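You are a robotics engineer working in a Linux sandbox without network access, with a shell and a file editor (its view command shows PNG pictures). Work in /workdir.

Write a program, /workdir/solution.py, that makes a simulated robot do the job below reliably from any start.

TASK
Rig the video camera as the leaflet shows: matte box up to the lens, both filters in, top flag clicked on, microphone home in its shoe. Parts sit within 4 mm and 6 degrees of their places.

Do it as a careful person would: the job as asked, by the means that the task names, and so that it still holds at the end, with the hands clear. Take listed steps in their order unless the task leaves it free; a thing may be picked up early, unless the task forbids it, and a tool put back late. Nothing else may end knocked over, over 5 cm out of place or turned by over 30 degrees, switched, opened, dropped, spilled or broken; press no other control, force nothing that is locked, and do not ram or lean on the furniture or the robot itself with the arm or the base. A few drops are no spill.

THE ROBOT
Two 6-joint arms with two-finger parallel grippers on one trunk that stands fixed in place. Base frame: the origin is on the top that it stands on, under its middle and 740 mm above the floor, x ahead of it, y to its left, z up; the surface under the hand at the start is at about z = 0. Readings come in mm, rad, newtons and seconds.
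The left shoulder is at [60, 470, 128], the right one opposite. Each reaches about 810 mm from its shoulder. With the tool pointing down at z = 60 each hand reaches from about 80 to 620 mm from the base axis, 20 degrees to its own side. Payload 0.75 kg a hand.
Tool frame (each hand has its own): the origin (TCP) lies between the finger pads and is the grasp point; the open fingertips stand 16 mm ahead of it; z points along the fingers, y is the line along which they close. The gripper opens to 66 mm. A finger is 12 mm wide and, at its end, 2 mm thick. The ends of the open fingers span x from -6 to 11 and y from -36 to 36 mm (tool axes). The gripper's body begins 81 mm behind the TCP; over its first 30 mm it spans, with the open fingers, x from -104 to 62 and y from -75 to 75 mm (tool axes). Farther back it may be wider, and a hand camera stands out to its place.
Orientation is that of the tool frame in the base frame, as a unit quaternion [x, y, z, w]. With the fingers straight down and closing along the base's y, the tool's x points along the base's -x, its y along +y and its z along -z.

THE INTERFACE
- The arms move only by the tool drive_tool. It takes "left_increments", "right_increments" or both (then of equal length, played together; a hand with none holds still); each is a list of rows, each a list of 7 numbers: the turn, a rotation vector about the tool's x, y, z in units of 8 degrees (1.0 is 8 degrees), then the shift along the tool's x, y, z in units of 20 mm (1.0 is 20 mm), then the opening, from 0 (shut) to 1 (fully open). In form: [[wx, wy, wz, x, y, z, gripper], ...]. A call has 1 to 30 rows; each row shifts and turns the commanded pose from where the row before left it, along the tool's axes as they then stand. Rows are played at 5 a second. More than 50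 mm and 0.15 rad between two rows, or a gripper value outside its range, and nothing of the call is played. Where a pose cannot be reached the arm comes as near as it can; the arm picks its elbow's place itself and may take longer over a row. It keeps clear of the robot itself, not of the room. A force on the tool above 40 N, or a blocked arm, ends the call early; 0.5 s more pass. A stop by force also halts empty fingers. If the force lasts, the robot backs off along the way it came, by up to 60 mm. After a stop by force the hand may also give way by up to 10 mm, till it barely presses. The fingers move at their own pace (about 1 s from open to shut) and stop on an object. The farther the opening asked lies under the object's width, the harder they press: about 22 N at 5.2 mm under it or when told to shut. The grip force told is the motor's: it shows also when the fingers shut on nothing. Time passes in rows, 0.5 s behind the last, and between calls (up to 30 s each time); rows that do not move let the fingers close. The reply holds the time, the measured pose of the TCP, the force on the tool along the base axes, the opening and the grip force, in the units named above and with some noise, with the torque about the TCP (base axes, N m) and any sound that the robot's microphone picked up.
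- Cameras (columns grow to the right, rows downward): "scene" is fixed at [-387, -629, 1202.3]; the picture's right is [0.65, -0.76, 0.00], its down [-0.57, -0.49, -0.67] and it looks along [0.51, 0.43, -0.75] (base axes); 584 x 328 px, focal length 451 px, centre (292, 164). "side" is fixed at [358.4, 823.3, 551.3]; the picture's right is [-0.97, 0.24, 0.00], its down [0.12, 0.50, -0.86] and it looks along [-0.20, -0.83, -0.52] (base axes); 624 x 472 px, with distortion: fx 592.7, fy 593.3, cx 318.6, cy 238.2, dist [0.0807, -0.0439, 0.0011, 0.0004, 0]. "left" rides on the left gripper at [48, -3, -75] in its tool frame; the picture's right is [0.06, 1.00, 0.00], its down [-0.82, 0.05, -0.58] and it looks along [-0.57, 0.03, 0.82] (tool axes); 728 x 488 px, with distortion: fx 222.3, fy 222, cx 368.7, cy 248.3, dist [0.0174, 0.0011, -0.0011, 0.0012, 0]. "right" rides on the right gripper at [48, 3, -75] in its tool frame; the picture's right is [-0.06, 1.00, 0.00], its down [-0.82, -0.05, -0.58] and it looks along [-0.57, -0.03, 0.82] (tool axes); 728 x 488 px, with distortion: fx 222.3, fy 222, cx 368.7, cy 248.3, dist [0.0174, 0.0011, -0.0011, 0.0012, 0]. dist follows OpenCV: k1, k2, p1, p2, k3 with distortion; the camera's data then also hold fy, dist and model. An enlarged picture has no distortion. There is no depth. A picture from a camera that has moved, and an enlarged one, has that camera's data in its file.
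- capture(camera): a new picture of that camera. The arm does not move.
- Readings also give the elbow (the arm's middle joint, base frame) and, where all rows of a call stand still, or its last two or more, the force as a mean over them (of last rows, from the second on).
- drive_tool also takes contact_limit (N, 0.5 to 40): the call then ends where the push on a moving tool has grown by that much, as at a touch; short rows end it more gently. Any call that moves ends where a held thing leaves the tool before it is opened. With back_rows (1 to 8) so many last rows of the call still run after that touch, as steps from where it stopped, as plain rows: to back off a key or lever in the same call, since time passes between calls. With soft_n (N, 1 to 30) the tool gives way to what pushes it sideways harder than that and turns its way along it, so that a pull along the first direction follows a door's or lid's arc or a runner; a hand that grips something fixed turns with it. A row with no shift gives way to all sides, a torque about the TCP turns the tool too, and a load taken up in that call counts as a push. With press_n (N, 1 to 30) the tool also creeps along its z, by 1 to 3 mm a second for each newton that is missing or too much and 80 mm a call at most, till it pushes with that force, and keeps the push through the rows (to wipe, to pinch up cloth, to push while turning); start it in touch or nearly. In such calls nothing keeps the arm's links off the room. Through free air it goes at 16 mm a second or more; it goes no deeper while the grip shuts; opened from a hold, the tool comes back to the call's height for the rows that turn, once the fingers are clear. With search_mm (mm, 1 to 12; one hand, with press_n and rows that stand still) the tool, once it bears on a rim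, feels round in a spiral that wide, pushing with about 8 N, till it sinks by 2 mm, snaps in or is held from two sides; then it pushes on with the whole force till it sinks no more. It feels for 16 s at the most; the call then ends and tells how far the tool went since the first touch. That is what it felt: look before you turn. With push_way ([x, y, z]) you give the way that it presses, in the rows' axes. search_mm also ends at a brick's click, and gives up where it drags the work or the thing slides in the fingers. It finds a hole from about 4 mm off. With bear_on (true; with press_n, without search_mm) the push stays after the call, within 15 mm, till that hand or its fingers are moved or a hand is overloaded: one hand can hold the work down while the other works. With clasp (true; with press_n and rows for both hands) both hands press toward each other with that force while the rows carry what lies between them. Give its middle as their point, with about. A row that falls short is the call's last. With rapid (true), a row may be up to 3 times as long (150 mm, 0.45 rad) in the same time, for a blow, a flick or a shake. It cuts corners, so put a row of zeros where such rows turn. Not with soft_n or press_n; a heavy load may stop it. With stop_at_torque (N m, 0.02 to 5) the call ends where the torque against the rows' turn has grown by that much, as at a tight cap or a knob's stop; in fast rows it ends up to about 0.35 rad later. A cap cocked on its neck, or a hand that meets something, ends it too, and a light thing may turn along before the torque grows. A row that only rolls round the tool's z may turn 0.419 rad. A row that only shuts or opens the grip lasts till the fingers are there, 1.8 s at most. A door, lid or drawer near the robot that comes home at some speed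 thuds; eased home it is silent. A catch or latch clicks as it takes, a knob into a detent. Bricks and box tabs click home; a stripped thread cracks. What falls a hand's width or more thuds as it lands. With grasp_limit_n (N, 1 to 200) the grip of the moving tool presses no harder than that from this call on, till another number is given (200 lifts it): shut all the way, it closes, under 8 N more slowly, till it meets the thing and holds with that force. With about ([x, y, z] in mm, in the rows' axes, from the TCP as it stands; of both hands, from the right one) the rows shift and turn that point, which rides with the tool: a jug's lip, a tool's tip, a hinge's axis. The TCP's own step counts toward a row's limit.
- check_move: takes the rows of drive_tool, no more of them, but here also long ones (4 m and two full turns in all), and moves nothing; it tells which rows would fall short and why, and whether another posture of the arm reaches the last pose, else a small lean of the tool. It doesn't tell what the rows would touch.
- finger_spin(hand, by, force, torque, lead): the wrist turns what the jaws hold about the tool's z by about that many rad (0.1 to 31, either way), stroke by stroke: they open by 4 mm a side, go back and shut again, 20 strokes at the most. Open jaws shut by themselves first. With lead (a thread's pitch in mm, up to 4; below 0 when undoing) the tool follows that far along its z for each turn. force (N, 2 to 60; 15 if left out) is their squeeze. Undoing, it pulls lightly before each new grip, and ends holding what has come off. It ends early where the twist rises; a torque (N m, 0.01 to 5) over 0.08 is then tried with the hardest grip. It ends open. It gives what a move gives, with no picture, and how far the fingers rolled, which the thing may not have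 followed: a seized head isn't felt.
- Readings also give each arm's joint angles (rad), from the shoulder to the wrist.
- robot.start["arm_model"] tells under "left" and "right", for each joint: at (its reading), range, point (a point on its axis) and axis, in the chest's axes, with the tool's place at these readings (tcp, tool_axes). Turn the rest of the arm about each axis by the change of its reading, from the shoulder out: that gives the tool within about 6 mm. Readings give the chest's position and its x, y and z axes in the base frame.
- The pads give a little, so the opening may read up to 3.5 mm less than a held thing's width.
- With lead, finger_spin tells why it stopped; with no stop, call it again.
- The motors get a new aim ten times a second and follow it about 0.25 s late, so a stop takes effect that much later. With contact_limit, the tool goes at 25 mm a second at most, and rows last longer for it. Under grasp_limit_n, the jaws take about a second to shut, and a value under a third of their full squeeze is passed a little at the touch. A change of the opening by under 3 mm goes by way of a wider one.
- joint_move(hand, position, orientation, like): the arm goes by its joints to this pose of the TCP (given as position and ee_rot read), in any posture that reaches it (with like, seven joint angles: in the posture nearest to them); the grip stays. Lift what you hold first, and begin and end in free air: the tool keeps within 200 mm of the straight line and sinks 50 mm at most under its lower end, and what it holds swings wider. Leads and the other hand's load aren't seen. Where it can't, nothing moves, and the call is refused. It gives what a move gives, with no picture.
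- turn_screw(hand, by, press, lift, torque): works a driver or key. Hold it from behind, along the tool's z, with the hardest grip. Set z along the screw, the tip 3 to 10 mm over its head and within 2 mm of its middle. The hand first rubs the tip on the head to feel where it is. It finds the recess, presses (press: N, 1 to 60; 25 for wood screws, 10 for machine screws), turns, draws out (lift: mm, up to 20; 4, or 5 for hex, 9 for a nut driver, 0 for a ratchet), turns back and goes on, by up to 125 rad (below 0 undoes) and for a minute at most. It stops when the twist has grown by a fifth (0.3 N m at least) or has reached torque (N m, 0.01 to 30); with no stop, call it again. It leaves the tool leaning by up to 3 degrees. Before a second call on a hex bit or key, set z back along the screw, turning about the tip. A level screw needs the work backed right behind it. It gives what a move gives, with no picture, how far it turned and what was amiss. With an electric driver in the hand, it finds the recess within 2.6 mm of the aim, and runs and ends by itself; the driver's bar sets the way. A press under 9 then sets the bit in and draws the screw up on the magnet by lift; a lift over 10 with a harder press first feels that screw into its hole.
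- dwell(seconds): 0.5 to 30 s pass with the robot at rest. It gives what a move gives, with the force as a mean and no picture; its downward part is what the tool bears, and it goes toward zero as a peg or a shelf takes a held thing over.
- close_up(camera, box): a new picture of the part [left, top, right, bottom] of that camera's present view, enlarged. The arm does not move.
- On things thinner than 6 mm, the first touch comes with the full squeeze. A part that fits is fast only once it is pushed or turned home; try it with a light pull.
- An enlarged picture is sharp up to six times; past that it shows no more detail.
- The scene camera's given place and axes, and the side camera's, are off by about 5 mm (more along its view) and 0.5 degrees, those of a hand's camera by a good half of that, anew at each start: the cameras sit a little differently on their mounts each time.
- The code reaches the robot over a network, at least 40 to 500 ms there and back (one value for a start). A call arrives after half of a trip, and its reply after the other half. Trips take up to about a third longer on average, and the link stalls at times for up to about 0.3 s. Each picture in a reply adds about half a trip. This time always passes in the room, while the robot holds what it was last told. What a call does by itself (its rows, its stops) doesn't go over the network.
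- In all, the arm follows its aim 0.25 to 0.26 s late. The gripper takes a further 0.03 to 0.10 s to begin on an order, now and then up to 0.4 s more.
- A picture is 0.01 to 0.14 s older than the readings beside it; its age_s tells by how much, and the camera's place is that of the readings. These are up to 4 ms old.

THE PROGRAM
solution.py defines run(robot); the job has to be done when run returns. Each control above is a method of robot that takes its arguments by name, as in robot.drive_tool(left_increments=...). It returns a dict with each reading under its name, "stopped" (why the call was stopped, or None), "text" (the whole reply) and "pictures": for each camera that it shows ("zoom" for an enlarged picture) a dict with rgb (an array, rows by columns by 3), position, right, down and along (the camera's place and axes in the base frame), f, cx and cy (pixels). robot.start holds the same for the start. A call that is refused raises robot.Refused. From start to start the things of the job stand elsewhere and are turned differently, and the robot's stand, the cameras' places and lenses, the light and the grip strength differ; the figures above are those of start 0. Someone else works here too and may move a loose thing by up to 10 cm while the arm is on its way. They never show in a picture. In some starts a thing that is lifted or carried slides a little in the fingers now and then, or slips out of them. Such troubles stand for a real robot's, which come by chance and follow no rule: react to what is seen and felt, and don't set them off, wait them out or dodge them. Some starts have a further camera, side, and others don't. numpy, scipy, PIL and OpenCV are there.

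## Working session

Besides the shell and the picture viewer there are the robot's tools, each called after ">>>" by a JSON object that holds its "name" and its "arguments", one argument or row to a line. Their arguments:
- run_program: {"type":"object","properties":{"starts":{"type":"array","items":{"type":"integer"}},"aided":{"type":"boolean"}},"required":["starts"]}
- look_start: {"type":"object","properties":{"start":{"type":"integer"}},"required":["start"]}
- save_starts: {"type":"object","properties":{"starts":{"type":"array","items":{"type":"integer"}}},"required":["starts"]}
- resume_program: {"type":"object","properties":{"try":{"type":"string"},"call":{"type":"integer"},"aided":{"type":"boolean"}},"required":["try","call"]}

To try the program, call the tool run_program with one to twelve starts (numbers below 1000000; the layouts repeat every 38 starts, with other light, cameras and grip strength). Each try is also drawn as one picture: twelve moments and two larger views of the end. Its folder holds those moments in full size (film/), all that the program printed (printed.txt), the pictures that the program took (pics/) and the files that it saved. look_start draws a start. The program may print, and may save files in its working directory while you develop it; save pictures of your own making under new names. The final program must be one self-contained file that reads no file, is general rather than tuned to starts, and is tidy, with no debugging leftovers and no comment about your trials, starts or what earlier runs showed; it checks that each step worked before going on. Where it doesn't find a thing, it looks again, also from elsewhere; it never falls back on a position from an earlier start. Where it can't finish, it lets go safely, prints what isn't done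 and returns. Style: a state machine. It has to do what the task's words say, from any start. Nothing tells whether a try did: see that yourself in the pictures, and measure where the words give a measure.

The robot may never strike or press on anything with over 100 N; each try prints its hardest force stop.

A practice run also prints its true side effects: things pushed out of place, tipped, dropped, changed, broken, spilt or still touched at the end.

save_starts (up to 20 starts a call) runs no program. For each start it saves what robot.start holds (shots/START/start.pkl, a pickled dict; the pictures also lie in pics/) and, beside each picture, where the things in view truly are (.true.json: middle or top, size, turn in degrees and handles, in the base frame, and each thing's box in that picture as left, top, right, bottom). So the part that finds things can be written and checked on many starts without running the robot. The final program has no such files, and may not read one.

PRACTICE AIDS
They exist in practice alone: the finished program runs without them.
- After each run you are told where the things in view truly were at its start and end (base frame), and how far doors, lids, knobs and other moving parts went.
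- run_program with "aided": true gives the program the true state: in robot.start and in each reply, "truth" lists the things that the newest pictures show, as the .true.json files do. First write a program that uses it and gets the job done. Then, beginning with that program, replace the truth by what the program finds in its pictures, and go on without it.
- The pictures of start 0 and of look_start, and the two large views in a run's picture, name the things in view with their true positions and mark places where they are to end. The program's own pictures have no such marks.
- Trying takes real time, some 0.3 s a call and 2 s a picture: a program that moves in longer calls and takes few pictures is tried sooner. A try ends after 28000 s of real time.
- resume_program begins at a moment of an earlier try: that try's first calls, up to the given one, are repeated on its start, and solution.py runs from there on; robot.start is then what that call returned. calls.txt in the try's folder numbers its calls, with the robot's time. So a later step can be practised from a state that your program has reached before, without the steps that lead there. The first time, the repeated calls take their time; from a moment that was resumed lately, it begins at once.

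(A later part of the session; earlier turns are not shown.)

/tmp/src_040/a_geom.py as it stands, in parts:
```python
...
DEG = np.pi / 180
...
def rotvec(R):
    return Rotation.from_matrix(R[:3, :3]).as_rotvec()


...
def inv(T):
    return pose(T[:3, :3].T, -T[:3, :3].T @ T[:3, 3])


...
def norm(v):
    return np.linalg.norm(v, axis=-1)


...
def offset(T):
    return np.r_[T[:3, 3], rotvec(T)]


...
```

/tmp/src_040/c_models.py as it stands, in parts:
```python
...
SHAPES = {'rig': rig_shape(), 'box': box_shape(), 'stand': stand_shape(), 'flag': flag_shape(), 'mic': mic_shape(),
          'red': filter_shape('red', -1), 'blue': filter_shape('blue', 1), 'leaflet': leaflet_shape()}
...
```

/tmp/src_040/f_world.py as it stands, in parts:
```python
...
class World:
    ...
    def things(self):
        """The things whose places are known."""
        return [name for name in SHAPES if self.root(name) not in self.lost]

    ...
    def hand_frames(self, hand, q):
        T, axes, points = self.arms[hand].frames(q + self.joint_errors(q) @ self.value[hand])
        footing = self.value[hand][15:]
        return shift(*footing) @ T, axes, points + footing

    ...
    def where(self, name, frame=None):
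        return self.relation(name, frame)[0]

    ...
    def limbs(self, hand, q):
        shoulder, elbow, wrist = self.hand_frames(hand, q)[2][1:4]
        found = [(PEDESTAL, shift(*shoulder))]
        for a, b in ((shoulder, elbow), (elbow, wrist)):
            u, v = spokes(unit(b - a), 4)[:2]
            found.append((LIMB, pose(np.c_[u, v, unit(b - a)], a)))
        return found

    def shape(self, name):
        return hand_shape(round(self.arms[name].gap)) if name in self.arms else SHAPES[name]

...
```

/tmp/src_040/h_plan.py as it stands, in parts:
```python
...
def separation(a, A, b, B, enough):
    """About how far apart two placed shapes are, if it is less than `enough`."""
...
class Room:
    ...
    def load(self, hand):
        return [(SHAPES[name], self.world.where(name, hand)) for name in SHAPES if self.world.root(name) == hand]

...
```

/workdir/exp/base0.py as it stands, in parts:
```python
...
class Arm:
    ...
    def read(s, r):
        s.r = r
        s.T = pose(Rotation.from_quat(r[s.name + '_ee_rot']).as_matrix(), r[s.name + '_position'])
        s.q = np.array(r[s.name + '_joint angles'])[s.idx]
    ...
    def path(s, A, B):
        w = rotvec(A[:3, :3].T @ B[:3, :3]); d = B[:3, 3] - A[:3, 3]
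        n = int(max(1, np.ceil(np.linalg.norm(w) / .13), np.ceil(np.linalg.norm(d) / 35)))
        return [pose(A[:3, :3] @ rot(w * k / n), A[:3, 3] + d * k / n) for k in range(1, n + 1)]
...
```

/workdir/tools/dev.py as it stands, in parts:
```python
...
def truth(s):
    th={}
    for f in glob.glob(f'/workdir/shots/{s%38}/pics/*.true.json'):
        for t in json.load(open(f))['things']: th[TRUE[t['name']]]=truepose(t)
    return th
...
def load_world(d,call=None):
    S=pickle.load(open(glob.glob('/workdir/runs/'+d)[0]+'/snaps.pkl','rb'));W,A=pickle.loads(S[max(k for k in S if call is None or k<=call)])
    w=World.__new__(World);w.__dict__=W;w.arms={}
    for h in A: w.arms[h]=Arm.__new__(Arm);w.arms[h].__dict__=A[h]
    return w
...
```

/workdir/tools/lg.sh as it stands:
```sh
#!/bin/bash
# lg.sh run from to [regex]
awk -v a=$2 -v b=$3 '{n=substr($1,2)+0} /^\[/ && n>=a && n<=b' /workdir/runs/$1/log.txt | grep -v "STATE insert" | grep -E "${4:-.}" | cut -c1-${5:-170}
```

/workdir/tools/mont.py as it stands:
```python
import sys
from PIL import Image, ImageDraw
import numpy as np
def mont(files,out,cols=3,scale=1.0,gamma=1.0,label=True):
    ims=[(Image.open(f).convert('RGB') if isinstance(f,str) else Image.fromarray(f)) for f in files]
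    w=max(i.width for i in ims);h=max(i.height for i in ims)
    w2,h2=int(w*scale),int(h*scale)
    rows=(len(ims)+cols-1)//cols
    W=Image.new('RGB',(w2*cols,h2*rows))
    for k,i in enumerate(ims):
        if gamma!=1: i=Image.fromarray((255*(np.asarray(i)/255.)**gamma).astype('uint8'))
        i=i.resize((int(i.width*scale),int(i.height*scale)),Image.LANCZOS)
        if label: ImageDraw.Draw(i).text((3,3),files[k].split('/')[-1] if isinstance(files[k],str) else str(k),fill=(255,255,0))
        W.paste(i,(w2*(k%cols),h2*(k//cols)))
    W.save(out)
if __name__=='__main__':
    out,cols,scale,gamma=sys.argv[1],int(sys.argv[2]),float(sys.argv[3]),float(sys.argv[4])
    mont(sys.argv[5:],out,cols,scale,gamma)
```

```bash
cd /workdir; cat > /tmp/lf.py <<'E'
exec(open('/workdir/tools/dev.py').read())
S=pickle.load(open('/workdir/runs/040_start174/snaps.pkl','rb'))
print('true',truth(174)['leaflet'][:3,3],rotvec(truth(174)['leaflet'])/DEG, 'rig',truth(174)['rig'][:3,3])
for k in sorted(S):
    if 50<k<116:
        w=load_world('040_start174',k)
        L=w.where('leaflet')
        out=[]
        for h in w.arms:
            q=w.arms[h].q
            T=w.hand_frames(h,q)[0]
            out.append(separation(w.shape(h),T,SHAPES['leaflet'],L,200))
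            out+= [separation(s,A,SHAPES['leaflet'],L,200) for s,A in w.limbs(h,q)[1:]]
        print(k,'leaflet' in w.things(),L[:3,3],rotvec(L)/DEG,np.array(out), w.where('right')[:3,3], w.where('right')[:3,2])
E
python3 /tmp/lf.py
```

```text
true [ 511. -161.    0.] [ -0.  -0. -91.] rig [318.  70.   0.]
53 True [ 709.83 -449.44   -0.07] [  0.03  -0.01 -84.35] [200 200 200 200 200 200] [ 245.22 -398.74  299.28] [-0.    0.03 -1.  ]
54 True [ 709.83 -449.44   -0.07] [  0.03  -0.01 -84.35] [200 200 200 200 200 200] [ 245.22 -398.74  299.28] [-0.    0.03 -1.  ]
62 True [ 709.83 -449.44   -0.07] [  0.03  -0.01 -84.35] [200 200 200 200 200 200] [148.24  19.33 146.01] [ 0. -0. -1.]
64 True [ 709.83 -449.44   -0.07] [  0.03  -0.01 -84.35] [200 200 200 200 200 200] [148.88  18.55 147.48] [ 0.   -0.01 -1.  ]
66 True [ 709.83 -449.44   -0.07] [  0.03  -0.01 -84.35] [200 200 200 200 200 200] [148.77  18.5  185.43] [-0.   -0.02 -1.  ]
73 True [ 709.83 -449.44   -0.07] [  0.03  -0.01 -84.35] [200 200 200 200 200 200] [ 313.86 -101.13  168.5 ] [ 0.01 -0.   -1.  ]
104 True [ 709.83 -449.44   -0.07] [  0.03  -0.01 -84.35] [200 200 200 200 200 200] [313.38 -16.04 168.87] [ 0.02  0.   -1.  ]
108 True [ 709.83 -449.44   -0.07] [  0.03  -0.01 -84.35] [200 200 200 200 200 200] [313.32 -15.78 168.16] [ 0.03  0.01 -1.  ]
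112 True [ 709.83 -449.44   -0.07] [  0.03  -0.01 -84.35] [200 200 200 200 200 200] [312.43 -14.37 216.02] [ 0.03  0.01 -1.  ]
```

```bash
cd /workdir; python3 - <<'E'
import cv2,numpy as np
a=[cv2.resize(cv2.imread(f'runs/040_start174/film/{n}.png')[60:360,200:560],None,fx=1.8,fy=1.8,interpolation=cv2.INTER_CUBIC) for n in ('04_132s','05_191s')]
cv2.imwrite('view/lf.png',np.uint8(255*(np.hstack(a)/255)**.6))
E
```

```text
(no output)
```

View /workdir/view/lf.png

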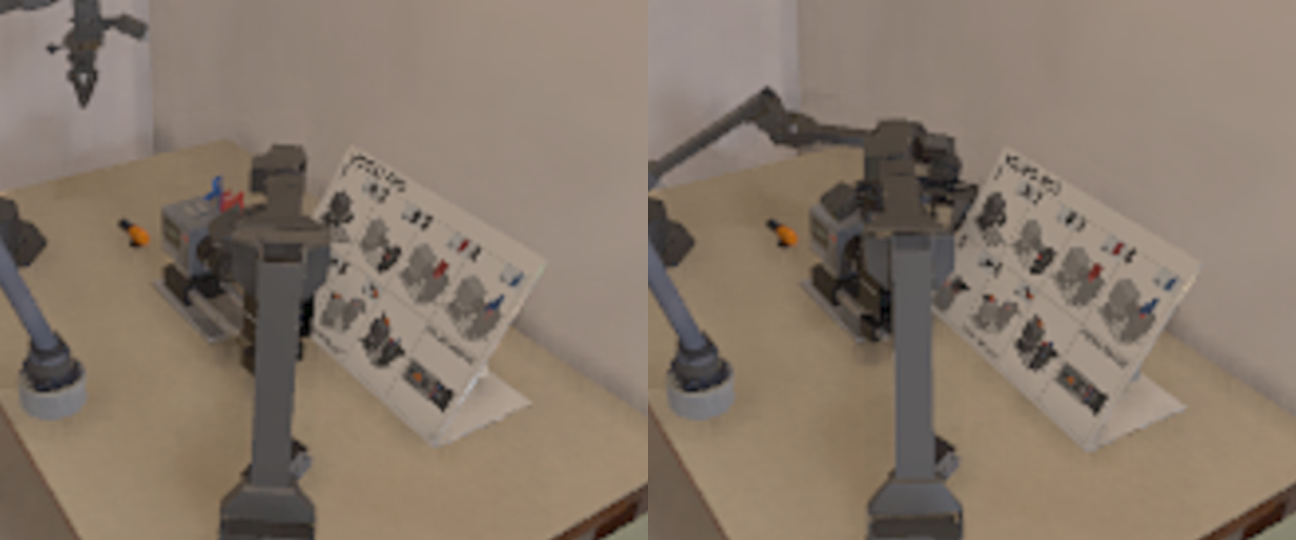

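```bash
cd /workdir; cat > /tmp/lf2.py <<'E'
exec(open('/workdir/tools/dev.py').read())
for d in sorted(glob.glob('/workdir/runs/0*_start*')):
    n=os.path.basename(d)
    if int(n[:3])<17 or not os.path.exists(d+'/snaps.pkl'): continue
    s=int(n.split('start')[1])
    try: w=load_world(n)
    except Exception as e: print(n,'ERR',e); continue
    t=truth(s)
    if 'leaflet' not in t: print(n,'no truth'); continue
    if 'leaflet' not in w.things(): print(n,'LOST',t['leaflet'][:3,3]); continue
    e=offset(inv(t['leaflet'])@w.where('leaflet'))
    if norm(e[:3])>15 or norm(e[3:])>3*DEG: print(n,s%38,e[:3],e[3:]/DEG,t['leaflet'][:3,3])
for s in range(38):
    t=truth(s); print(s,(t['leaflet'][:2,3]-t['rig'][:2,3]),round(rotvec(t['leaflet'])[2]/DEG),t['leaflet'][:2,3])
E
python3 /tmp/lf2.py
```

```text
017_start7 no truth
017_start9 no truth
018_start16 no truth
018_start21 no truth
019_start16 no truth
019_start23 no truth
019_start24 no truth
021_start24 no truth
021_start26 no truth
021_start31 no truth
021_start33 33 [14.13  8.56  0.18] [-0.09 -0.02 -1.04] [523.   2.   0.]
022_start37 37 [-157.42   92.68   -0.85] [ 0.07  0.04 -4.26] [504.  12.   0.]
022_start54 no truth
022_start59 no truth
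022_start62 no truth
022_start64 no truth
022_start69 no truth
024_start5 no truth
024_start54 no truth
026_start54 no truth
027_start100 no truth
027_start107 no truth
027_start78 2 [ 8.51 16.12 -1.55] [-0.01  0.21  0.73] [ 481. -229.    0.]
027_start92 no truth
027_start97 no truth
028_start23 no truth
028_start54 no truth
028_start64 no truth
028_start69 no truth
028_start92 no truth
029_start115 no truth
029_start119 no truth
029_start145 no truth
032_start54 no truth
033_start54 no truth
034_start1 no truth
034_start16 no truth
034_start21 no truth
035_start7 no truth
036_start7 no truth
037_start7 no truth
038_start153 no truth
038_start157 no truth
038_start159 no truth
038_start161 no truth
040_start166 14 [18.2  10.54  0.03] [-0.01  0.   -1.03] [ 509. -142.    0.]
040_start168 no truth
040_start173 no truth
040_start174 22 [284.93 203.84  -0.07] [0.03 0.01 6.65] [ 511. -161.    0.]
040_start175 no truth
0 [280. -66.] -90 [498.   4.]Traceback (most recent call last):
  File "/tmp/lf2.py", line 14, in <module>
    t=truth(s); print(s,(t['leaflet'][:2,3]-t['rig'][:2,3]),round(rotvec(t['leaflet'])[2]/DEG),t['leaflet'][:2,3])
                         ~^^^^^^^^^^^
KeyError: 'leaflet'
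```

```bash
cd /workdir; cat src/g_search.py src/g_vision.py src/k_find.py
```

```text
# ------------------------------------------------------------------ search

class Search:
    """Where a thing that rests on the table may be, going by the colours and edges in one picture."""

    AREA = np.array([(-40, -640), (680, 560)])
    CELL = 80

    def __init__(self, world, picture, eye, name, table=None):
        self.picture, self.eye, self.camera = picture, eye, world.where(eye)
        self.name, self.shape = name, SHAPES[name]
        self.blockers = seen_from(self.camera, world.blockers(name, world.parent[eye]))
        coarse = picture.rgb[::4, ::4]
        rays = picture.rays(np.indices(coarse.shape[:2]).reshape(2, -1).T[:, ::-1] * 4 + 1.5)
        ground = rays * np.minimum(self.camera[2, 3] / np.maximum(-rays @ self.camera[2, :3], 1e-6), 4000)[:, None]
        hit = np.min([shape.hit(inv(B)[:3, 3], apply(inv(B), ground), grow + 3) for shape, B, grow in self.blockers], 0)
        bare = (hit > 1) & (abs(apply(self.camera, ground) - [280, 0, 0]) < [300, 520, 1]).all(1)
        self.table = np.median(coarse.reshape(-1, 3)[bare | ~bare.any()], 0) + 1 if table is None else table
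        depth = np.where(hit > 1, np.inf, hit * ground[:, 2] + 5).reshape(coarse.shape[:2])
        self.known = cv2.resize(depth, picture.rgb.shape[1::-1], interpolation=cv2.INTER_NEAREST)
        self.known[[0, -1]] = self.known[:, [0, -1]] = 0
        self.stains = self.paint_maps()

    def paint_maps(self):
        """For each paint, how much each pixel looks like it, with the table's colour taken out."""
        rgb = cv2.GaussianBlur(self.picture.rgb, (0, 0), 0.8) / self.table
        light = rgb.mean(2)
        r, g, b = np.moveaxis(rgb, 2, 0) / (light + 0.1)
        plain = np.maximum((b - r - 0.05) / 0.12, (0.42 - light) / 0.15)
        maps = {'plain': np.minimum(plain, (0.8 - abs(r - b)) / 0.3),
                'paper': np.minimum(b - r - 0.04, light - 0.3) / 0.1,
                'red': np.minimum(r - g - 0.3, 0.5 * (r - g) + b - g) / 0.25,
                'blue': (b - r - 0.45) / 0.25,
                'orange': np.minimum(r - g - 0.25, g - b - 0.2) / 0.2}
        maps['plain'][np.isfinite(self.known) & (maps['plain'] > 0.3)] = np.nan
        return {paint: np.clip(value, 0, 1) for paint, value in maps.items()}

    def pixels(self, P):
        """The pixels of points in the camera's frame, as places and as indices, and which are out of sight."""
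        uv = self.picture.project(P)
        u, v = (np.clip(uv[..., k] + 0.5, 0, self.known.shape[1 - k] - 1).astype(int) for k in (0, 1))
        return uv, (v, u), self.known[v, u] < abs(P[..., 2])

    def stain(self, T, shifts=np.zeros((1, 3)), unseen=0.35, weight=1.0):
        """How well the colours agree with the thing at T in the camera's frame, for each shift of it."""
        shares = []
        for paint, P in self.shape.flesh.items():
            _, index, hidden = self.pixels(apply(T, P) + shifts[:, None])
            value = self.stains[paint][index]
            hidden |= np.isnan(value)
            shares.append(np.average(np.where(hidden, unseen, value), 1, np.where(hidden, weight, 1)))
        return np.mean(shares, 0)

    def tint(self, T):
        """How well the colours agree with as much of the thing as shows."""
        return self.stain(T, unseen=0.6, weight=0.05)[0]

    def varied(self, poses, most):
        """The first few of the poses that differ."""
        marks = np.array([apply(T, corners(*zip(self.shape.low, self.shape.high))).ravel() for T in poses])
        return [poses[k] for k in distinct(marks, 1.2 * self.shape.reach, most)]

    def sweep(self, starts, gate=0.45):
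        """The likeliest poses first, of those that come from turning and shifting these within a cell of the table."""
        back, found = inv(self.camera), []
        for start in starts:
            middle = apply(start, self.shape.middle)
            depth = apply(back, middle)[2]
            scale = self.picture.f[0] / max(depth, 80)
            slack = min((1.5, 3, 6, 12), key=lambda s: abs(np.log(s / scale / (2 + 0.045 * self.shape.reach))))
            n = int(np.ceil(self.CELL * scale / slack / 1.2))
            shifts = corners(*[((np.arange(n) + 0.5) / n - 0.5) * self.CELL] * 2, [0]) @ back[:3, :3].T
            poses = [back @ shift(*middle) @ turn(yaw * DEG * Z) @ shift(*-middle) @ start for yaw in range(0, 360, 15)]
            if depth < 40 or max(self.stain(T, shifts[::3]).max() for T in poses[::5]) < gate - 0.03:
                continue
            for T in poses:
                stain = self.stain(T, shifts)
                if stain.max() > gate:
                    near, stain = shifts[stain > gate], stain[stain > gate]
                    score = self.support(T, near, near[stain.argmax()], slack) + 0.5 * stain
                    found.append((score.max(), self.camera @ shift(*near[score.argmax()]) @ T))
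        return [T for _, T in sorted(found, key=lambda entry: -entry[0])]

    def support(self, T, shifts, typical, slack):
        """How well the edges agree with the thing at T in the camera's frame, for each shift of it."""
        sight = Sight(self.picture, self.shape, shift(*typical) @ T, most=120, spacing=1)
        if len(sight) < 12:
            return 0.0
        uv, _, hidden = self.pixels(apply(T, sight.points) + shifts[:, None])
        edges = np.where(hidden, 0.15, self.picture.closeness(uv, sight.normal, slack))
        return edges @ sight.weight / sight.weight.sum() * np.sqrt(sight.share)

    def centred(self, rest, point):
        return shift(*(point - apply(rest, self.shape.middle)[:len(point)])) @ rest

    def all_over(self, rests, bench):
        """Starts for a sweep of as much of the table as the arms reach."""
        spans = np.clip(self.AREA, *bench).T
        cells = corners(*[np.arange(low + self.CELL / 2, high, self.CELL) for low, high in spans])
        return [self.centred(rest, cell) for rest in rests for cell in cells]

    def in_line(self, rests, point):
        """Starts for a sweep round the line of sight through the point."""
        eye = self.camera[:3, 3]
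        descent = (point - eye) / max(eye[2] - point[2], 1)
        return [self.centred(rest, eye + descent * (eye - apply(rest, self.shape.middle))[2]) for rest in rests]


# ------------------------------------------------------------------ vision

def camera_pose(data):
    u, _, v = np.linalg.svd(np.c_[data['right'], data['down'], data['along']])
    return pose(u @ v, data['position'])


def eye_of(camera):
    return camera + ' eye'


class Vision:
    """Takes pictures and feeds what they show to the estimate."""

    def __init__(self, robot, world):
        self.robot, self.world = robot, world
        self.lens, self.mount = {}, {}
        for camera, data in robot.start['pictures'].items():
            self.lens[camera] = Picture(data)
            if camera in world.arms:
                self.mount[camera] = inv(world.arms[camera].reading) @ camera_pose(data)
                world.put(eye_of(camera), self.mount[camera], spread6((1.6, 1.6, 2.9), 0.3), camera)
                self.match(self.lens[camera], camera, camera)
            else:
                world.put(eye_of(camera), camera_pose(data), spread6((4, 4, 8), 0.45))
        self.fixed = [camera for camera in self.lens if camera not in self.mount]

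    def shoot(self, camera, points=None):
        """A new picture, enlarged to the given points of the base frame; None if they are out of view."""
        lens = self.lens[camera]
        if points is None:
            data = self.robot.capture(camera=camera)['pictures'][camera]
        else:
            C = apply(inv(self.world.where(eye_of(camera))), points)
            full = np.array([lens.width, lens.height])
            uv = np.clip(lens.project(C[C[:, 2] > 10]), 0, full)
            if not len(uv) or np.ptp(uv, axis=0).min() < 3:
                return None
            size = full * np.clip((np.ptp(uv, axis=0) + 14) / full, 1 / 6, 0.99).max()
            low = np.clip((uv.min(0) + uv.max(0) - size) / 2, 0.5, full - size - 0.5)
            data = self.robot.close_up(camera=camera, box=np.r_[low, low + size].round(1).tolist())['pictures']['zoom']
        if camera in self.mount:
            self.world.arms[camera].note(camera_pose(data) @ inv(self.mount[camera]))
        self.world.follow_arms()
        return Picture(data)

    def match(self, picture, camera, name):
        """Corrects a thing's pose by the picture, if it shows the thing about where it should be."""
        world, eye = self.world, eye_of(camera)
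        fit = world.fit(picture, eye, name)
        if fit.count > 80 and (fit.quality < 0.65 or fit.surprise > 20) and name in SHAPES:
            wider = world.fit(picture, eye, name, extra=spread6(5, 5))
            telling = wider.share > 0.3 and wider.count > max(80, 0.7 * fit.count)
            if telling and wider.quality > max(0.62, fit.quality + 0.08 * (fit.surprise < 20) - 0.01):
                world.unsettle(name)
                fit = wider
        if fit.fair():
            world.absorb(fit, eye, name)
        return fit.fair()

    def decide(self, name, parent, poses, spread, about, pictures):
        """Puts a thing at that one of several rough poses on `parent` which the pictures bear out best, if any.

        The poses are uncertain by `spread` in the frame `about`, which is given in the parent's.
        """
        world, best = self.world, (-np.inf, None)
        for T in poses:
            before, fits = world.state(), []
            world.put(name, T, np.zeros(6), parent)
            world.loosen(name, spread, inv(T) @ about)
            for camera in filter(pictures.get, pictures):
                fits.append(world.fit(pictures[camera], eye_of(camera), name))
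                if fits[-1].fair():
                    world.absorb(fits[-1], eye_of(camera), name)
            score = sum(fit.evidence() for fit in fits)
            if score > best[0] and any(fit.quality > 0.66 and fit.count > 50 and fit.surprise < 15 for fit in fits):
                best = score, world.state()
            world.restore(before)
        if best[1]:
            world.restore(best[1])
        return bool(best[1])

    def look(self, camera, names, points=None):
        """Looks at the things, or at these points of them; tells which were seen."""
        if points is None:
            points = np.vstack([apply(self.world.where(name), SHAPES[name].points) for name in names])
        picture = self.shoot(camera, points)
        return [name for name in names if picture and self.match(picture, camera, name)]


# ----------------------------------------------------------------- finding

class Finder:
    """Finds things whose places are not known."""

    LOOKOUTS = ((20, 200), (65, 200), (-20, 200), (45, 360), (0, 340), (80, 320))

    def __init__(self, hands):
        self.hands, self.world, self.vision = hands, hands.world, hands.vision
        self.fallen, self.traced = {}, []

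    def lose(self, name):
        """The thing, with all that it stands in or bears, is elsewhere on the table."""
        self.world.lost.add(self.world.root(name))

    def drop(self, name, last):
        """The part has come loose at that pose, and may lie any way up."""
        self.world.put(name, last, spread6(80, 20))
        self.fallen[name] = last
        self.lose(name)

    def rests(self, name):
        """The likely ways for a thing to lie, and at what heights."""
        if name not in self.fallen:
            return [self.world.where(name, self.world.root(name))]
        levels = (0, 160) if self.fallen[name][2, 3] > 120 else (0,)
        return [shift(z=level) @ SHAPES[name].resting(up) for up in (Z, X, -X, Y, -Y, -Z) for level in levels]

    def lodgings(self, name):
        """The poses that a part can have in its opening, and in the stand."""
        part = PARTS[name]
        poses = [self.hands.home(name, out) for out in np.arange(0, part.slide - part.bite, 12)]
        if name in IN_STAND and 'stand' in self.world.things():
            poses += [self.world.where('stand') @ place for place in IN_STAND.values()]
        return poses

    def suppose(self, name, T):
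        """Puts a thing, with all that it stands in or bears, at T, and leaves open what the table does not fix."""
        world, root = self.world, self.world.root(name)
        B = T @ world.where(root, name)
        world.put(root, B, np.zeros(6))
        spread = spread6((80, 80, 40), 20) if root in self.fallen else spread6((80, 80, 0.4), (0.05, 0.05, 20))
        world.loosen(root, spread, pose(B[:3, :3].T, SHAPES[root].middle))
        world.lost.discard(root)

    def trials(self, search, poses, mm, degrees):
        """Fits of the thing, one near each of the poses."""
        fits = []
        for T in poses:
            self.suppose(search.name, T)
            ray = apply(inv(T), search.camera[:3, 3]) - search.shape.middle
            within = np.c_[np.diag(spread6(mm, degrees)), np.r_[0.01 * mm * ray, 0, 0, 0]]
            fits.append(self.world.fit(search.picture, search.eye, search.name, within=within))
            self.lose(search.name)
        return fits

    def explore(self, search, poses, most):
        """Fits near the first few of the poses that differ, and of the best of these turned back to front."""
        mm = 3 + 0.05 * search.shape.reach
        fits = sorted(self.trials(search, search.varied(poses, most), mm, 6), key=Fit.evidence)
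        return fits + self.trials(search, [search.camera @ fit.T @ turn(np.pi * Z) for fit in fits[-1:]], mm, 6)

    def accept(self, search, fit):
        self.suppose(search.name, search.camera @ fit.guess)
        self.world.absorb(fit, search.eye, search.name)

    def examine(self, camera, name, middle, table):
        """Enlarges a place and takes the thing to stand there if it clearly fits, and so does what goes with it."""
        world = self.world
        picture = self.vision.shoot(camera, middle + (SHAPES[name].reach + 35) * directions(30))
        if picture is None:
            return False
        search = Search(world, picture, eye_of(camera), name, table)
        company = [other for other in SHAPES if other != name and world.root(other) == world.root(name)]
        fits = self.explore(search, search.sweep(search.in_line(self.rests(name), middle)), 5)
        for fit in sorted(fits, key=Fit.evidence, reverse=True):
            if fit.quality > (0.62 if name in ('rig', 'box') else 0.7) and search.stain(fit.T, unseen=0.6)[0] > 0.5:
                before = world.state()
                self.accept(search, fit)
                others = [world.fit(picture, search.eye, other) for other in company]
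                if fit.share + sum(other.share * np.clip(7 * (other.quality - 0.58), -1, 1) for other in others) > 0.5:
                    return True
                world.restore(before)
                self.lose(name)
        return False

    def borne(self, name, T):
        """Whether a part at T would touch something, and go through nothing."""
        shape = SHAPES[name]
        gaps = [separation(shape, T, other, B, 20) for other, B, _ in self.world.blockers(name, None)]
        return -10 < min(apply(T, shape.points)[:, 2].min(), *gaps) < 9

    def hunches(self, search, point, earlier):
        """Fits of a fallen part near a place, the best first: by a search, and from poses that it is likely to have."""
        name, shape = search.name, search.shape
        nearer = point + 0.6 * shape.reach * unit(search.camera[:3, 3] - point)
        found = []
        for middle, level in ((point, search.in_line(self.rests(name), point)), (nearer, [])):
            tilted = [search.centred(upright(up), middle) for up in directions(90)]
            found += self.explore(search, search.sweep(level + tilted, 0.4), 8)
        lodgings = [T for T in self.lodgings(name) if norm(apply(T, shape.middle) - point) < 100]
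        lodged, recalled = (self.trials(search, poses, 2.5, 2) for poses in (lodgings, earlier))
        fits = lodged + recalled + [fit for fit in found if self.borne(name, search.camera @ fit.T)]
        say('HUNCH', search.eye, name, point.round(), *['%.2f,%.2f,%.2f,n%d%s:%s' % (f.quality, search.tint(f.T), f.share, f.count, '' if f in fits else '!', judge(name, search.camera @ f.T)) for f in sorted(set(fits + found), key=Fit.evidence, reverse=True)[:5]])  # DEV
        fits = [fit for fit in fits if fit.quality > 0.58 and fit.count > 50 and search.tint(fit.T) > 0.55]
        return sorted(fits, key=lambda fit: fit.evidence() + 0.15 * (fit in lodged), reverse=True)

    def trace(self, name, point):
        """Looks for a fallen part at a place, from close by and from one side after another, till two views agree."""
        world, shape, eyes, earlier = self.world, SHAPES[name], [], []
        if any(norm(point - other) < 50 for other in self.traced):
            return False
        self.traced.append(point)
        for _ in range(4):
            hand = self.hands.overlook(point, shape.reach, eyes)
            if hand is None:
                break
            table = Search(world, self.vision.shoot(hand), eye_of(hand), name).table
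            picture = self.vision.shoot(hand, point + (shape.reach + 45) * directions(30))
            for other in world.things():
                world.unsettle(world.root(other), 0.7, 0.4)
                self.vision.match(picture, hand, other)
            search = Search(world, picture, eye_of(hand), name, table)
            fits = self.hunches(search, point, earlier)
            if not fits:
                break
            best = search.camera @ fits[0].T
            if fits[0].quality > 0.66 and any(norm(apply(T - best, shape.points)).max() < 9 for T in earlier):
                self.accept(search, fits[0])
                world.ground(name)
                return True
            earlier += search.varied([search.camera @ fit.T for fit in fits], 3)
            eyes.append(search.camera[:3, 3])
            point = apply(best, shape.middle)
        return False

    def spot(self, camera, names):
        """Looks for those of the things that are lost, beginning with one camera as it stands."""
        for name in names:
            if name in self.world.things():
                continue
            search = Search(self.world, self.vision.shoot(camera), eye_of(camera), name)
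            poses = search.sweep(search.all_over(self.rests(name), self.world.bench))
            middles = np.array([apply(T, search.shape.middle) for T in poses])
            for point in middles[distinct(middles, 70, 2)]:
                if self.trace(name, point) if name in self.fallen else self.examine(camera, name, point, search.table):
                    break

    def orient(self, hand):
        """Has a hand's camera see the rig plainly, which tells how far that arm's readings are off; tells if it did."""
        world, eye = self.world, eye_of(hand)
        spot = apply(world.where('rig'), SHAPES['rig'].middle)
        ahead, aside, _ = spot - world.arms[hand].shoulder
        for radius in (200, 330, 260):
            lookout = self.hands.lookout(hand, np.arctan2(abs(aside), ahead) / DEG, radius)
            if self.hands.visit(Room(world, hand), [lookout]):
                fit = world.fit(self.vision.shoot(hand, spot + 200 * directions(30)), eye, 'rig')
                if fit.fair() and fit.share > 0.4:
                    world.absorb(fit, eye, 'rig')
                    return True
                world.doubt(hand)
        return False

    def landing(self, name):
        """Where a part would be if it had fallen straight down."""
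        last = apply(self.fallen[name], SHAPES[name].middle)
        path = np.linspace(last, last * [1, 1, 0], 30)
        solid = np.any([SHAPES[other].depth(apply(inv(self.world.where(other)), path)) > -10
                        for other in self.world.things()], 0) | (path[:, 2] < 25)
        return path[solid.argmax()]

    def find(self, names, hands=tuple(OTHER)):
        """Looks for lost things where they fell, with the fixed cameras, then with these hands from place to place."""
        self.traced = []
        for name in set(names) & set(self.fallen) - set(self.world.things()):
            if not self.trace(name, self.landing(name)):
                for hand in hands:
                    self.spot(hand, [name])
                self.hands.park(*hands)
        for camera in self.vision.fixed:
            self.spot(camera, names)
        for lookout, hand in itertools.product(self.LOOKOUTS, hands):
            if set(names) <= set(self.world.things()):
                break
            if self.hands.visit(Room(self.world, hand), [self.hands.lookout(hand, *lookout)]):
                self.spot(hand, names)
        return set(names) <= set(self.world.things())
```

```bash
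cd /workdir; cat > /tmp/lf2.py <<'E'
exec(open('/workdir/tools/dev.py').read())
est=collections.defaultdict(list)
for d in sorted(glob.glob('/workdir/runs/0*_start*')):
    n=os.path.basename(d)
    if int(n[:3])<17 or not os.path.exists(d+'/snaps.pkl'): continue
    s=int(n.split('start')[1])
    w=load_world(n)
    est[s%38].append('LOST' if 'leaflet' not in w.things() else '(%d,%d,%d)'%(*w.where('leaflet')[:2,3],rotvec(w.where('leaflet'))[2]/DEG))
for s in range(38):
    t=truth(s)
    print(s,t['rig'][:2,3],*((t['leaflet'][:2,3],round(rotvec(t['leaflet'])[2]/DEG)) if 'leaflet' in t else ['-']),*est[s][:6])
E
python3 /tmp/lf2.py; tools/lg.sh 040_start174 0 20 . 200 | head -50; head -24 runs/040_start174/calls.txt | cut -c1-150; ls runs/040_start174/pics | head -24
```

```text
0 [218.  70.] [498.   4.] -90 (501,2,-89) (501,1,-89) (502,3,-89) (502,4,-90) (502,3,-89)
1 [318.  70.] - (585,-153,-96) (578,-148,-96) (580,-156,-96)
2 [218. -80.] [ 481. -229.] -89 (486,-227,-88) (484,-223,-88) (497,-237,-88) (488,-228,-88) (485,-226,-88) (489,-229,-89)
3 [268. -80.] [ 492. -269.] -80 (492,-272,-80) (495,-270,-80) (494,-273,-80) (495,-269,-80) (492,-273,-80)
4 [318.  70.] [552. -25.] -90 (548,-28,-90) (553,-26,-90) (550,-29,-90) (560,-23,-90) (552,-25,-90)
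5 [318.  70.] - (598,-93,-94) (595,-92,-95) (598,-96,-95)
6 [318.  70.] [555.  16.] -104 (563,14,-104) (560,25,-103)
7 [318.  70.] - (581,-76,-87) (582,-73,-86) (580,-76,-86) (581,-75,-86) (583,-74,-86)
8 [318.  70.] [579. -22.] -85 (584,-24,-84) (583,-20,-84)
9 [318.  70.] - (572,-61,-88) (575,-56,-88)
10 [268. -80.] [ 530. -322.] -87 (536,-318,-87) (533,-320,-87) (532,-321,-87) (534,-322,-87) (537,-321,-87) (534,-322,-87)
11 [218.  70.] [495. -86.] -94 (496,-82,-94) (496,-77,-93) (496,-82,-93)
12 [268. -80.] [ 536. -272.] -91 (538,-270,-91) (539,-264,-91) (541,-277,-91) (536,-274,-91) (538,-272,-91)
13 [318.  70.] [561.  22.] -96 (563,18,-96) (564,23,-95)
14 [268.  20.] [ 509. -142.] -82 (513,-146,-81) (521,-158,-83)
15 [218. -30.] [ 410. -135.] -94 (409,-137,-93) (407,-134,-93)
16 [118.  70.] - (377,-13,-89) (376,-14,-89) (379,-12,-90) (378,-12,-90) (380,-14,-89) (380,-16,-90)
17 [218. -30.] [ 424. -271.] -80 (419,-279,-81) (423,-275,-80)
18 [118. -30.] [ 381. -209.] -89 (384,-209,-88) (387,-205,-88) (385,-211,-89)
19 [318. -30.] [ 564. -240.] -100 (567,-239,-100) (568,-241,-100)
20 [268. -80.] [ 504. -341.] -86 (505,-344,-86) (504,-340,-85) (503,-341,-85)
21 [268.  20.] - (562,-140,-89) (558,-134,-89) (558,-133,-89) (557,-137,-89) (560,-135,-89)
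22 [318.  70.] [ 511. -161.] -91 (516,-161,-91) (516,-166,-91) (510,-160,-91) (509,-161,-91) (709,-449,-84)
23 [318.  70.] - (496,-92,-88) (498,-90,-88) (493,-93,-88)
24 [318.  70.] - (593,-117,-94) (592,-124,-94) (593,-123,-94) (592,-116,-94)
25 [318.  70.] [550. -33.] -82 (552,-36,-82) (551,-36,-82) (549,-36,-82) (550,-36,-82)
26 [318.  70.] - (593,-72,-94) (592,-60,-93) (592,-60,-93)
27 [318. -30.] [ 600. -169.] -90 (601,-170,-89) (601,-167,-89)
28 [318. -30.] [ 511. -189.] -93 (514,-184,-93) (516,-183,-93) (512,-183,-93) (510,-190,-93)
29 [318.  70.] [ 526. -241.] -89 (527,-234,-88)
30 [218. -30.] [ 504. -217.] -89 (505,-226,-89) (506,-221,-88) (506,-221,-88)
31 [318.  70.] - (545,-51,-78) (546,-54,-78) (544,-56,-78) (543,-53,-78) (554,-60,-79)
32 [268. -30.] [ 535. -268.] -98 (537,-266,-97)
33 [318.  70.] [523.   2.] -89 (531,-11,-90) (519,0,-89) (515,4,-88) (518,0,-89) (522,-1,-89) (516,-1,-89)
34 [268.  20.] [ 538. -137.] -93 (548,-136,-93) (540,-138,-93) (545,-141,-93) (543,-133,-93)
35 [268.  20.] [ 502. -114.] -84 (504,-110,-84)
36 [268.  20.] [ 532. -174.] -85 (535,-174,-85) (533,-173,-84) (533,-173,-85) (532,-173,-85)
37 [318.  70.] [504.  12.] -94 (607,162,-98)
[0 0s]   fit right right q0.94 n151 s2 (-3.8 -0.6 4.1 | -0.1 -0.2 -0.1) 
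[0 0s]   fit left left q0.93 n158 s1 (-1.6 -2.0 -0.5 | 0.0 -0.0 0.2) 
[0 0s] STATE survey None
1 1.5 s joint_move
2 3.6 s drive_tool
3 4.6 s joint_move
4 6.8 s drive_tool
5 7.0 s capture
6 9.6 s close_up
7 10.3 s close_up
8 11.2 s capture
9 15.4 s close_up
10 16.6 s close_up
11 17.8 s capture
12 21.9 s close_up
13 23.1 s capture
14 28.9 s close_up
15 30.4 s close_up
16 33.1 s drive_tool
17 33.4 s capture
18 35.0 s close_up
19 36.7 s close_up
20 39.9 s drive_tool
21 40.1 s capture
22 43.8 s close_up
23 45.1 s close_up
24 48.9 s drive_tool
000_left.json
000_left.png
000_right.json
000_right.png
000_scene.json
000_scene.png
000_side.json
000_side.png
006_scene.json
006_scene.png
007_zoom.json
007_zoom.png
008_zoom.json
008_zoom.png
009_scene.json
009_scene.png
010_zoom.json
010_zoom.png
011_zoom.json
011_zoom.png
013_side.json
013_side.png
014_zoom.json
014_zoom.png
```

```bash
cd /workdir; cat src/f_world.py
```

```text
# ---------------------------------------------------------------- estimate

class Fit:
    """The pose T of a shape in a camera's frame that best matches a picture's edges, near a guess."""

    def __init__(self, picture, shape, guess, covariance, blockers):
        self.picture, self.shape, self.guess, self.blockers = picture, shape, guess, blockers
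        self.stiffness = np.linalg.inv(covariance)
        self.T, self.information, self.merit = guess, np.zeros((6, 6)), -np.inf
        self.quality = self.count = self.share = self.surprise = 0
        for start in self.candidates(guess, np.linalg.cholesky(covariance)):
            self.refine(start)

    def fair(self):
        """Whether enough edges agree; the farther from the guess, the more it takes."""
        return self.quality > 0.55 and self.count > 24 + 3 * min(self.surprise, 20)

    def evidence(self):
        """A score for comparing fits that show different amounts of a shape."""
        return (self.quality - 0.4) * self.count ** 0.3

    def miscoloured(self, sight):
        """Whether a red shape lies on something blue, or a blue one on something red."""
        u, v = np.rint(np.r_[sight.uv + 2 * sight.normal, sight.uv - 2 * sight.normal]).astype(int).T
        r, g, b = self.picture.rgb[v, u].T
        redness = np.mean(r > 2 * g + 5) - np.mean(b > 1.3 * r + 5)
        return {'red': redness < -0.2, 'blue': redness > 0.2}.get(self.shape.paints[0], False)

    def candidates(self, T, root):
        """A few rough poses, from a random search that narrows step by step."""
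        sight = Sight(self.picture, self.shape, T, self.blockers, most=220)
        self.count = len(sight)
        if len(sight) < 12:
            return []
        random = np.random.default_rng(0)
        flow = sight.flow @ root
        power, modes = np.linalg.eigh(np.einsum('nik,nil->kl', flow, flow) / len(sight))
        pixels = np.sqrt(np.maximum(power, 1e-9))
        flow = np.float32(flow @ modes).reshape(-1, 6).T
        z = random.normal(size=(3000 if pixels[-1] > 8 else 600, 6)) * np.where(pixels > 0.7, 1.3, 0.5)
        z[0] = 0
        wide = pixels[-1] > 20
        for slack in [s for s in (16, 8, 4, 2) if s <= max(2, pixels[-1]) and not (wide and s == 2)]:
            for _ in range(3):
                uv = sight.uv + (z @ flow).reshape(len(z), -1, 2)
                score = self.picture.closeness(uv, sight.normal, slack) @ sight.weight / sight.weight.sum()
                z = z[np.argsort(0.003 * (z * z).sum(1) - score)]
                leaders = z[distinct(z[:300] * pixels, 0.8 * slack, 14)]
                jitter = random.normal(size=(36 * len(leaders), 6)) * np.minimum(0.6, 0.5 * slack / pixels)
                z = np.vstack([leaders, np.repeat(leaders, 36, 0) + jitter])
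        poses = [T @ nudge(root @ modes @ leader) for leader in leaders[distinct(leaders * pixels, 3, 3)]]
        if wide:
            narrow = root @ modes * np.minimum(0.8, 7 / pixels)
            return [closer for rough in poses[:2] for closer in self.candidates(rough, narrow)[:2]]
        return poses

    def refine(self, T):
        """Draws a rough pose onto the nearest edges, and keeps it if it is the best so far."""
        for width in (3.0, 1.8, 1.2):
            sight = Sight(self.picture, self.shape, T, self.blockers)
            if len(sight) < 12:
                return
            where, clear = self.picture.crossings(sight.uv, sight.normal, int(2 * width) + 3)
            n, J = np.arange(len(sight)), sight.across
            gone, step, blur = offset(inv(self.guess) @ T), np.zeros(6), np.hypot(width, sight.blur)
            for _ in range(4):
                agree = clear * np.exp(-0.5 * ((where - (J @ step)[:, None]) / blur[:, None]) ** 2)
                pick = agree.argmax(1)
                weight = agree[n, pick] * sight.precision
                information = J.T @ (J * weight[:, None])
                pull = J.T @ (weight * where[n, pick]) - self.stiffness @ gone
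                step = np.linalg.solve(information + self.stiffness, pull)
            T = T @ nudge(step)
        quality = agree[n, pick] @ sight.weight / sight.weight.sum()
        surprise = (gone + step) @ self.stiffness @ (gone + step)
        merit = quality - 0.002 * surprise - 2 / len(sight)
        if merit > self.merit and not self.miscoloured(sight):
            self.T, self.information, self.merit = T, information, merit
            self.quality, self.count, self.share, self.surprise = quality, len(sight), sight.share, surprise


def distinct(points, apart, most):
    """The numbers of the first points that each lie that far from all earlier chosen ones."""
    chosen, free = [], np.ones(len(points), bool)
    while free.any() and len(chosen) < most:
        chosen.append(free.argmax())
        free &= norm(points - points[chosen[-1]]) > apart
    return chosen


def seen_from(C, blockers):
    """The blockers in the frame of a camera."""
    back = inv(C)
    return [(shape, back @ T, grow) for shape, T, grow in blockers]


class World:
    """One Kalman filter over the poses of things and cameras and the errors of the arms' readings."""

    OFFSET = np.array([1.2, 0.8, 1.0, 4.0, 2.0, 2.0]) * DEG
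    PLAY = np.array([0.06, 0.06, 0.08, 0.25, 0.15, 0.25]) * DEG
    SAG = np.array([0.4, 0.5, 0.4]) * DEG
    FOOTING = np.array([3.0, 3.0, 1.5])

    def __init__(self, arms):
        self.arms = arms
        self.value, self.slot, self.parent, self.P = {}, {}, {}, np.zeros((0, 0))
        self.posture = {hand: arm.q for hand, arm in arms.items()}
        for hand in arms:
            self.doubt(hand)
        for name in SHAPES:
            self.put(name, IN_STAND.get(name, np.eye(4)), spread6((0.7, 0.7, 0.3), (0.2, 1.5, 0.7)),
                     'stand' if name in IN_STAND else None)
        self.lost = set(SHAPES) - set(IN_STAND)
        self.bench = np.array([(-400, -700), (800, 700)])

    def put(self, name, value, spread, parent=None):
        """Starts an estimate afresh."""
        if name not in self.slot:
            self.slot[name] = len(self.P) + np.arange(len(spread))
            self.P = np.pad(self.P, (0, len(spread)))
        k = self.slot[name]
        self.P[k, :] = self.P[:, k] = 0
        self.P[k, k] = np.square(spread)
        self.value[name], self.parent[name] = value if name in self.arms else nudge(offset(value)), parent

    def doubt(self, hand):
        """Forgets how far an arm's readings are off."""
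        self.put(hand, np.zeros(18), np.r_[self.OFFSET, self.PLAY, self.SAG, self.FOOTING])

    def state(self):
        return {name: value.copy() for name, value in self.value.items()}, dict(self.parent), self.P.copy()

    def restore(self, state):
        self.value, self.parent, self.P = state

    @contextlib.contextmanager
    def supposing(self, name, T):
        """Has a thing stand at that pose for a while."""
        before = self.state()
        self.put(name, T, np.zeros(6))
        yield
        self.restore(before)

    def loosen(self, name, spread, about=np.eye(4)):
        """Allows that a thing has moved by so much in the frame `about`, which is given in its own."""
        root = adjoint(about) * spread
        self.P[np.ix_(self.slot[name], self.slot[name])] += root @ root.T

    def unsettle(self, name, mm=5.0, degrees=5.0):
        """Allows that a thing has shifted where it is, and what it stands on has shifted on the table."""
        root = self.root(name)
        if root in SHAPES:
            level = pose(self.value[root][:3, :3].T, SHAPES[root].middle)
            self.loosen(root, spread6((mm, mm, 0), (0, 0, degrees)), level)
        if root != name:
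            self.loosen(name, spread6(mm, degrees), shift(*SHAPES[name].middle))

    def attach(self, name, parent):
        """From now on the thing rides with that hand or thing, or with the table (None)."""
        T, G = self.relation(name, parent)
        F = np.eye(len(self.P))
        F[self.slot[name]] = G
        self.P = F @ self.P @ F.T
        self.value[name], self.parent[name] = nudge(offset(T)), parent

    def things(self):
        """The things whose places are known."""
        return [name for name in SHAPES if self.root(name) not in self.lost]

    def root(self, name):
        return self.root(self.parent[name]) if self.parent[name] else name

    def follow_arms(self):
        """The play in the joints changes as they move."""
        for hand, arm in self.arms.items():
            keep = np.exp(-0.02 - abs(arm.q - self.posture[hand]).max() / 0.25)
            self.posture[hand] = arm.q
            k = self.slot[hand][6:12]
            self.value[hand][6:12] *= keep
            self.P[k, :] *= keep
            self.P[:, k] *= keep
            self.P[k, k] += (1 - keep ** 2) * self.PLAY ** 2

    @staticmethod
    def joint_errors(q):
        """How the true joint angles differ from those read, per unit of each error term."""
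        upper, fore, tool = np.sin([q[1] + 0.2, q[1] + q[2], q[1] + q[2] + q[4] * np.cos(q[3])])
        sag = np.zeros((6, 3))
        sag[[1, 2, 4], [0, 1, 2]] = 0.7 * upper + 0.5 * fore + 0.1 * tool - 0.6, fore + 0.2 * tool - 0.9, tool
        return np.c_[np.eye(6), np.eye(6), sag, np.zeros((6, 3))]

    def hand_frames(self, hand, q):
        T, axes, points = self.arms[hand].frames(q + self.joint_errors(q) @ self.value[hand])
        footing = self.value[hand][15:]
        return shift(*footing) @ T, axes, points + footing

    def joints_for(self, hand, T):
        """The joint readings at which the hand truly has the pose T."""
        q = self.arms[hand].inverse(shift(*-self.value[hand][15:]) @ T)
        return q - self.joint_errors(q - self.value[hand][:6]) @ self.value[hand]

    def locate(self, name):
        """A frame's pose, and how it moves, in its own axes, with the filter's state."""
        if name is None:
            return np.eye(4), np.zeros((6, len(self.P)))
        if name in self.arms:
            q = self.arms[name].q
            T, axes, points = self.hand_frames(name, q)
            own = np.r_[np.cross(points, axes).T, axes.T] @ self.joint_errors(q)
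            own[:3, 15:] = np.eye(3)
            J = np.zeros((6, len(self.P)))
            J[:, self.slot[name]] = adjoint(inv(T)) @ own
            return T, J
        T, J = self.locate(self.parent[name])
        J = adjoint(inv(self.value[name])) @ J
        J[:, self.slot[name]] += np.eye(6)
        return T @ self.value[name], J

    def relation(self, name, frame):
        (A, JA), (B, JB) = self.locate(name), self.locate(frame)
        T = inv(B) @ A
        return T, JA - adjoint(inv(T)) @ JB

    def where(self, name, frame=None):
        return self.relation(name, frame)[0]

    def covariance(self, name, frame):
        G = self.relation(name, frame)[1]
        return G @ self.P @ G.T + np.diag(spread6(0.01, 0.005) ** 2)

    def correct(self, name, frame, T, information):
        """Takes in that the thing has the pose T in the frame, with the given information matrix."""
        moved = np.zeros(len(self.P))
        for _ in range(3):
            now, G = self.relation(name, frame)
            gain = self.P @ G.T @ information @ np.linalg.inv(np.eye(6) + G @ self.P @ G.T @ information)
            step = gain @ (offset(inv(now) @ T) + G @ moved) - moved
            moved += step
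            for key, value in self.value.items():
                d = step[self.slot[key]]
                self.value[key] = value + d if key in self.arms else value @ nudge(d)
        self.P = self.P - gain @ G @ self.P
        self.P = (self.P + self.P.T) / 2

    def ground(self, name):
        """Takes in that a thing whose lowest point is near the table lies on it."""
        T, points = self.where(name), SHAPES[name].points
        lowest = points[apply(T, points)[:, 2].argmin()]
        height, rise = apply(T, lowest)[2], np.r_[T[2, :3], np.cross(lowest, T[2, :3])]
        if height < 5:
            self.correct(name, None, shift(z=-height) @ T, np.outer(rise, rise))

    def limbs(self, hand, q):
        shoulder, elbow, wrist = self.hand_frames(hand, q)[2][1:4]
        found = [(PEDESTAL, shift(*shoulder))]
        for a, b in ((shoulder, elbow), (elbow, wrist)):
            u, v = spokes(unit(b - a), 4)[:2]
            found.append((LIMB, pose(np.c_[u, v, unit(b - a)], a)))
        return found

    def shape(self, name):
        return hand_shape(round(self.arms[name].gap)) if name in self.arms else SHAPES[name]

    def blockers(self, name, camera, absent=None):
        """All that may stand between a camera and a thing: shapes, poses and margins."""
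        found = [(TRUNK, np.eye(4), 6.0)]
        for hand in sorted(set(self.arms) - {absent}):
            found += [(shape, T, 6.0) for shape, T in self.limbs(hand, self.arms[hand].q)]
            if hand != name:
                found.append((self.shape(hand), self.where(hand), 0.7 if camera == hand else 2.0))
        return found + [(SHAPES[other], self.where(other), 0.0 if other in ('stand', 'box') else 0.3)
                        for other in self.things() if other != name]

    def fit(self, picture, eye, name, extra=0.0, within=1e3 * np.eye(6)):
        """Fits a thing as far from its estimate as the doubt and `extra` allow, but not much beyond `within`."""
        shape = self.shape(name)
        slack, bound = (adjoint(shift(*shape.middle)) @ root for root in (np.diag(spread6(0.5, 0.4) + extra), within))
        covariance = 2 * self.covariance(name, eye) + slack @ slack.T
        covariance = np.linalg.inv(np.linalg.inv(covariance) + np.linalg.inv(bound @ bound.T))
        blockers = seen_from(self.where(eye), self.blockers(name, self.parent[eye]))
        return Fit(picture, shape, self.where(name, eye), covariance, blockers)

    def absorb(self, fit, eye, name):
        """Takes a fit in, less the pull of its guess, and with no more trust than the models deserve."""
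        H = fit.information + 1e-4 * fit.stiffness
        gone = offset(inv(fit.guess) @ fit.T)
        T = fit.T @ nudge(np.linalg.solve(H + 0.3 * fit.stiffness, fit.stiffness @ gone))
        middle = fit.shape.middle
        root = np.c_[adjoint(shift(*middle)) * spread6(0.08, 0.05), np.r_[0.003 * (inv(T)[:3, 3] - middle), 0, 0, 0]]
        self.correct(name, eye, T, np.linalg.inv(np.linalg.inv(H) + root @ root.T))
```

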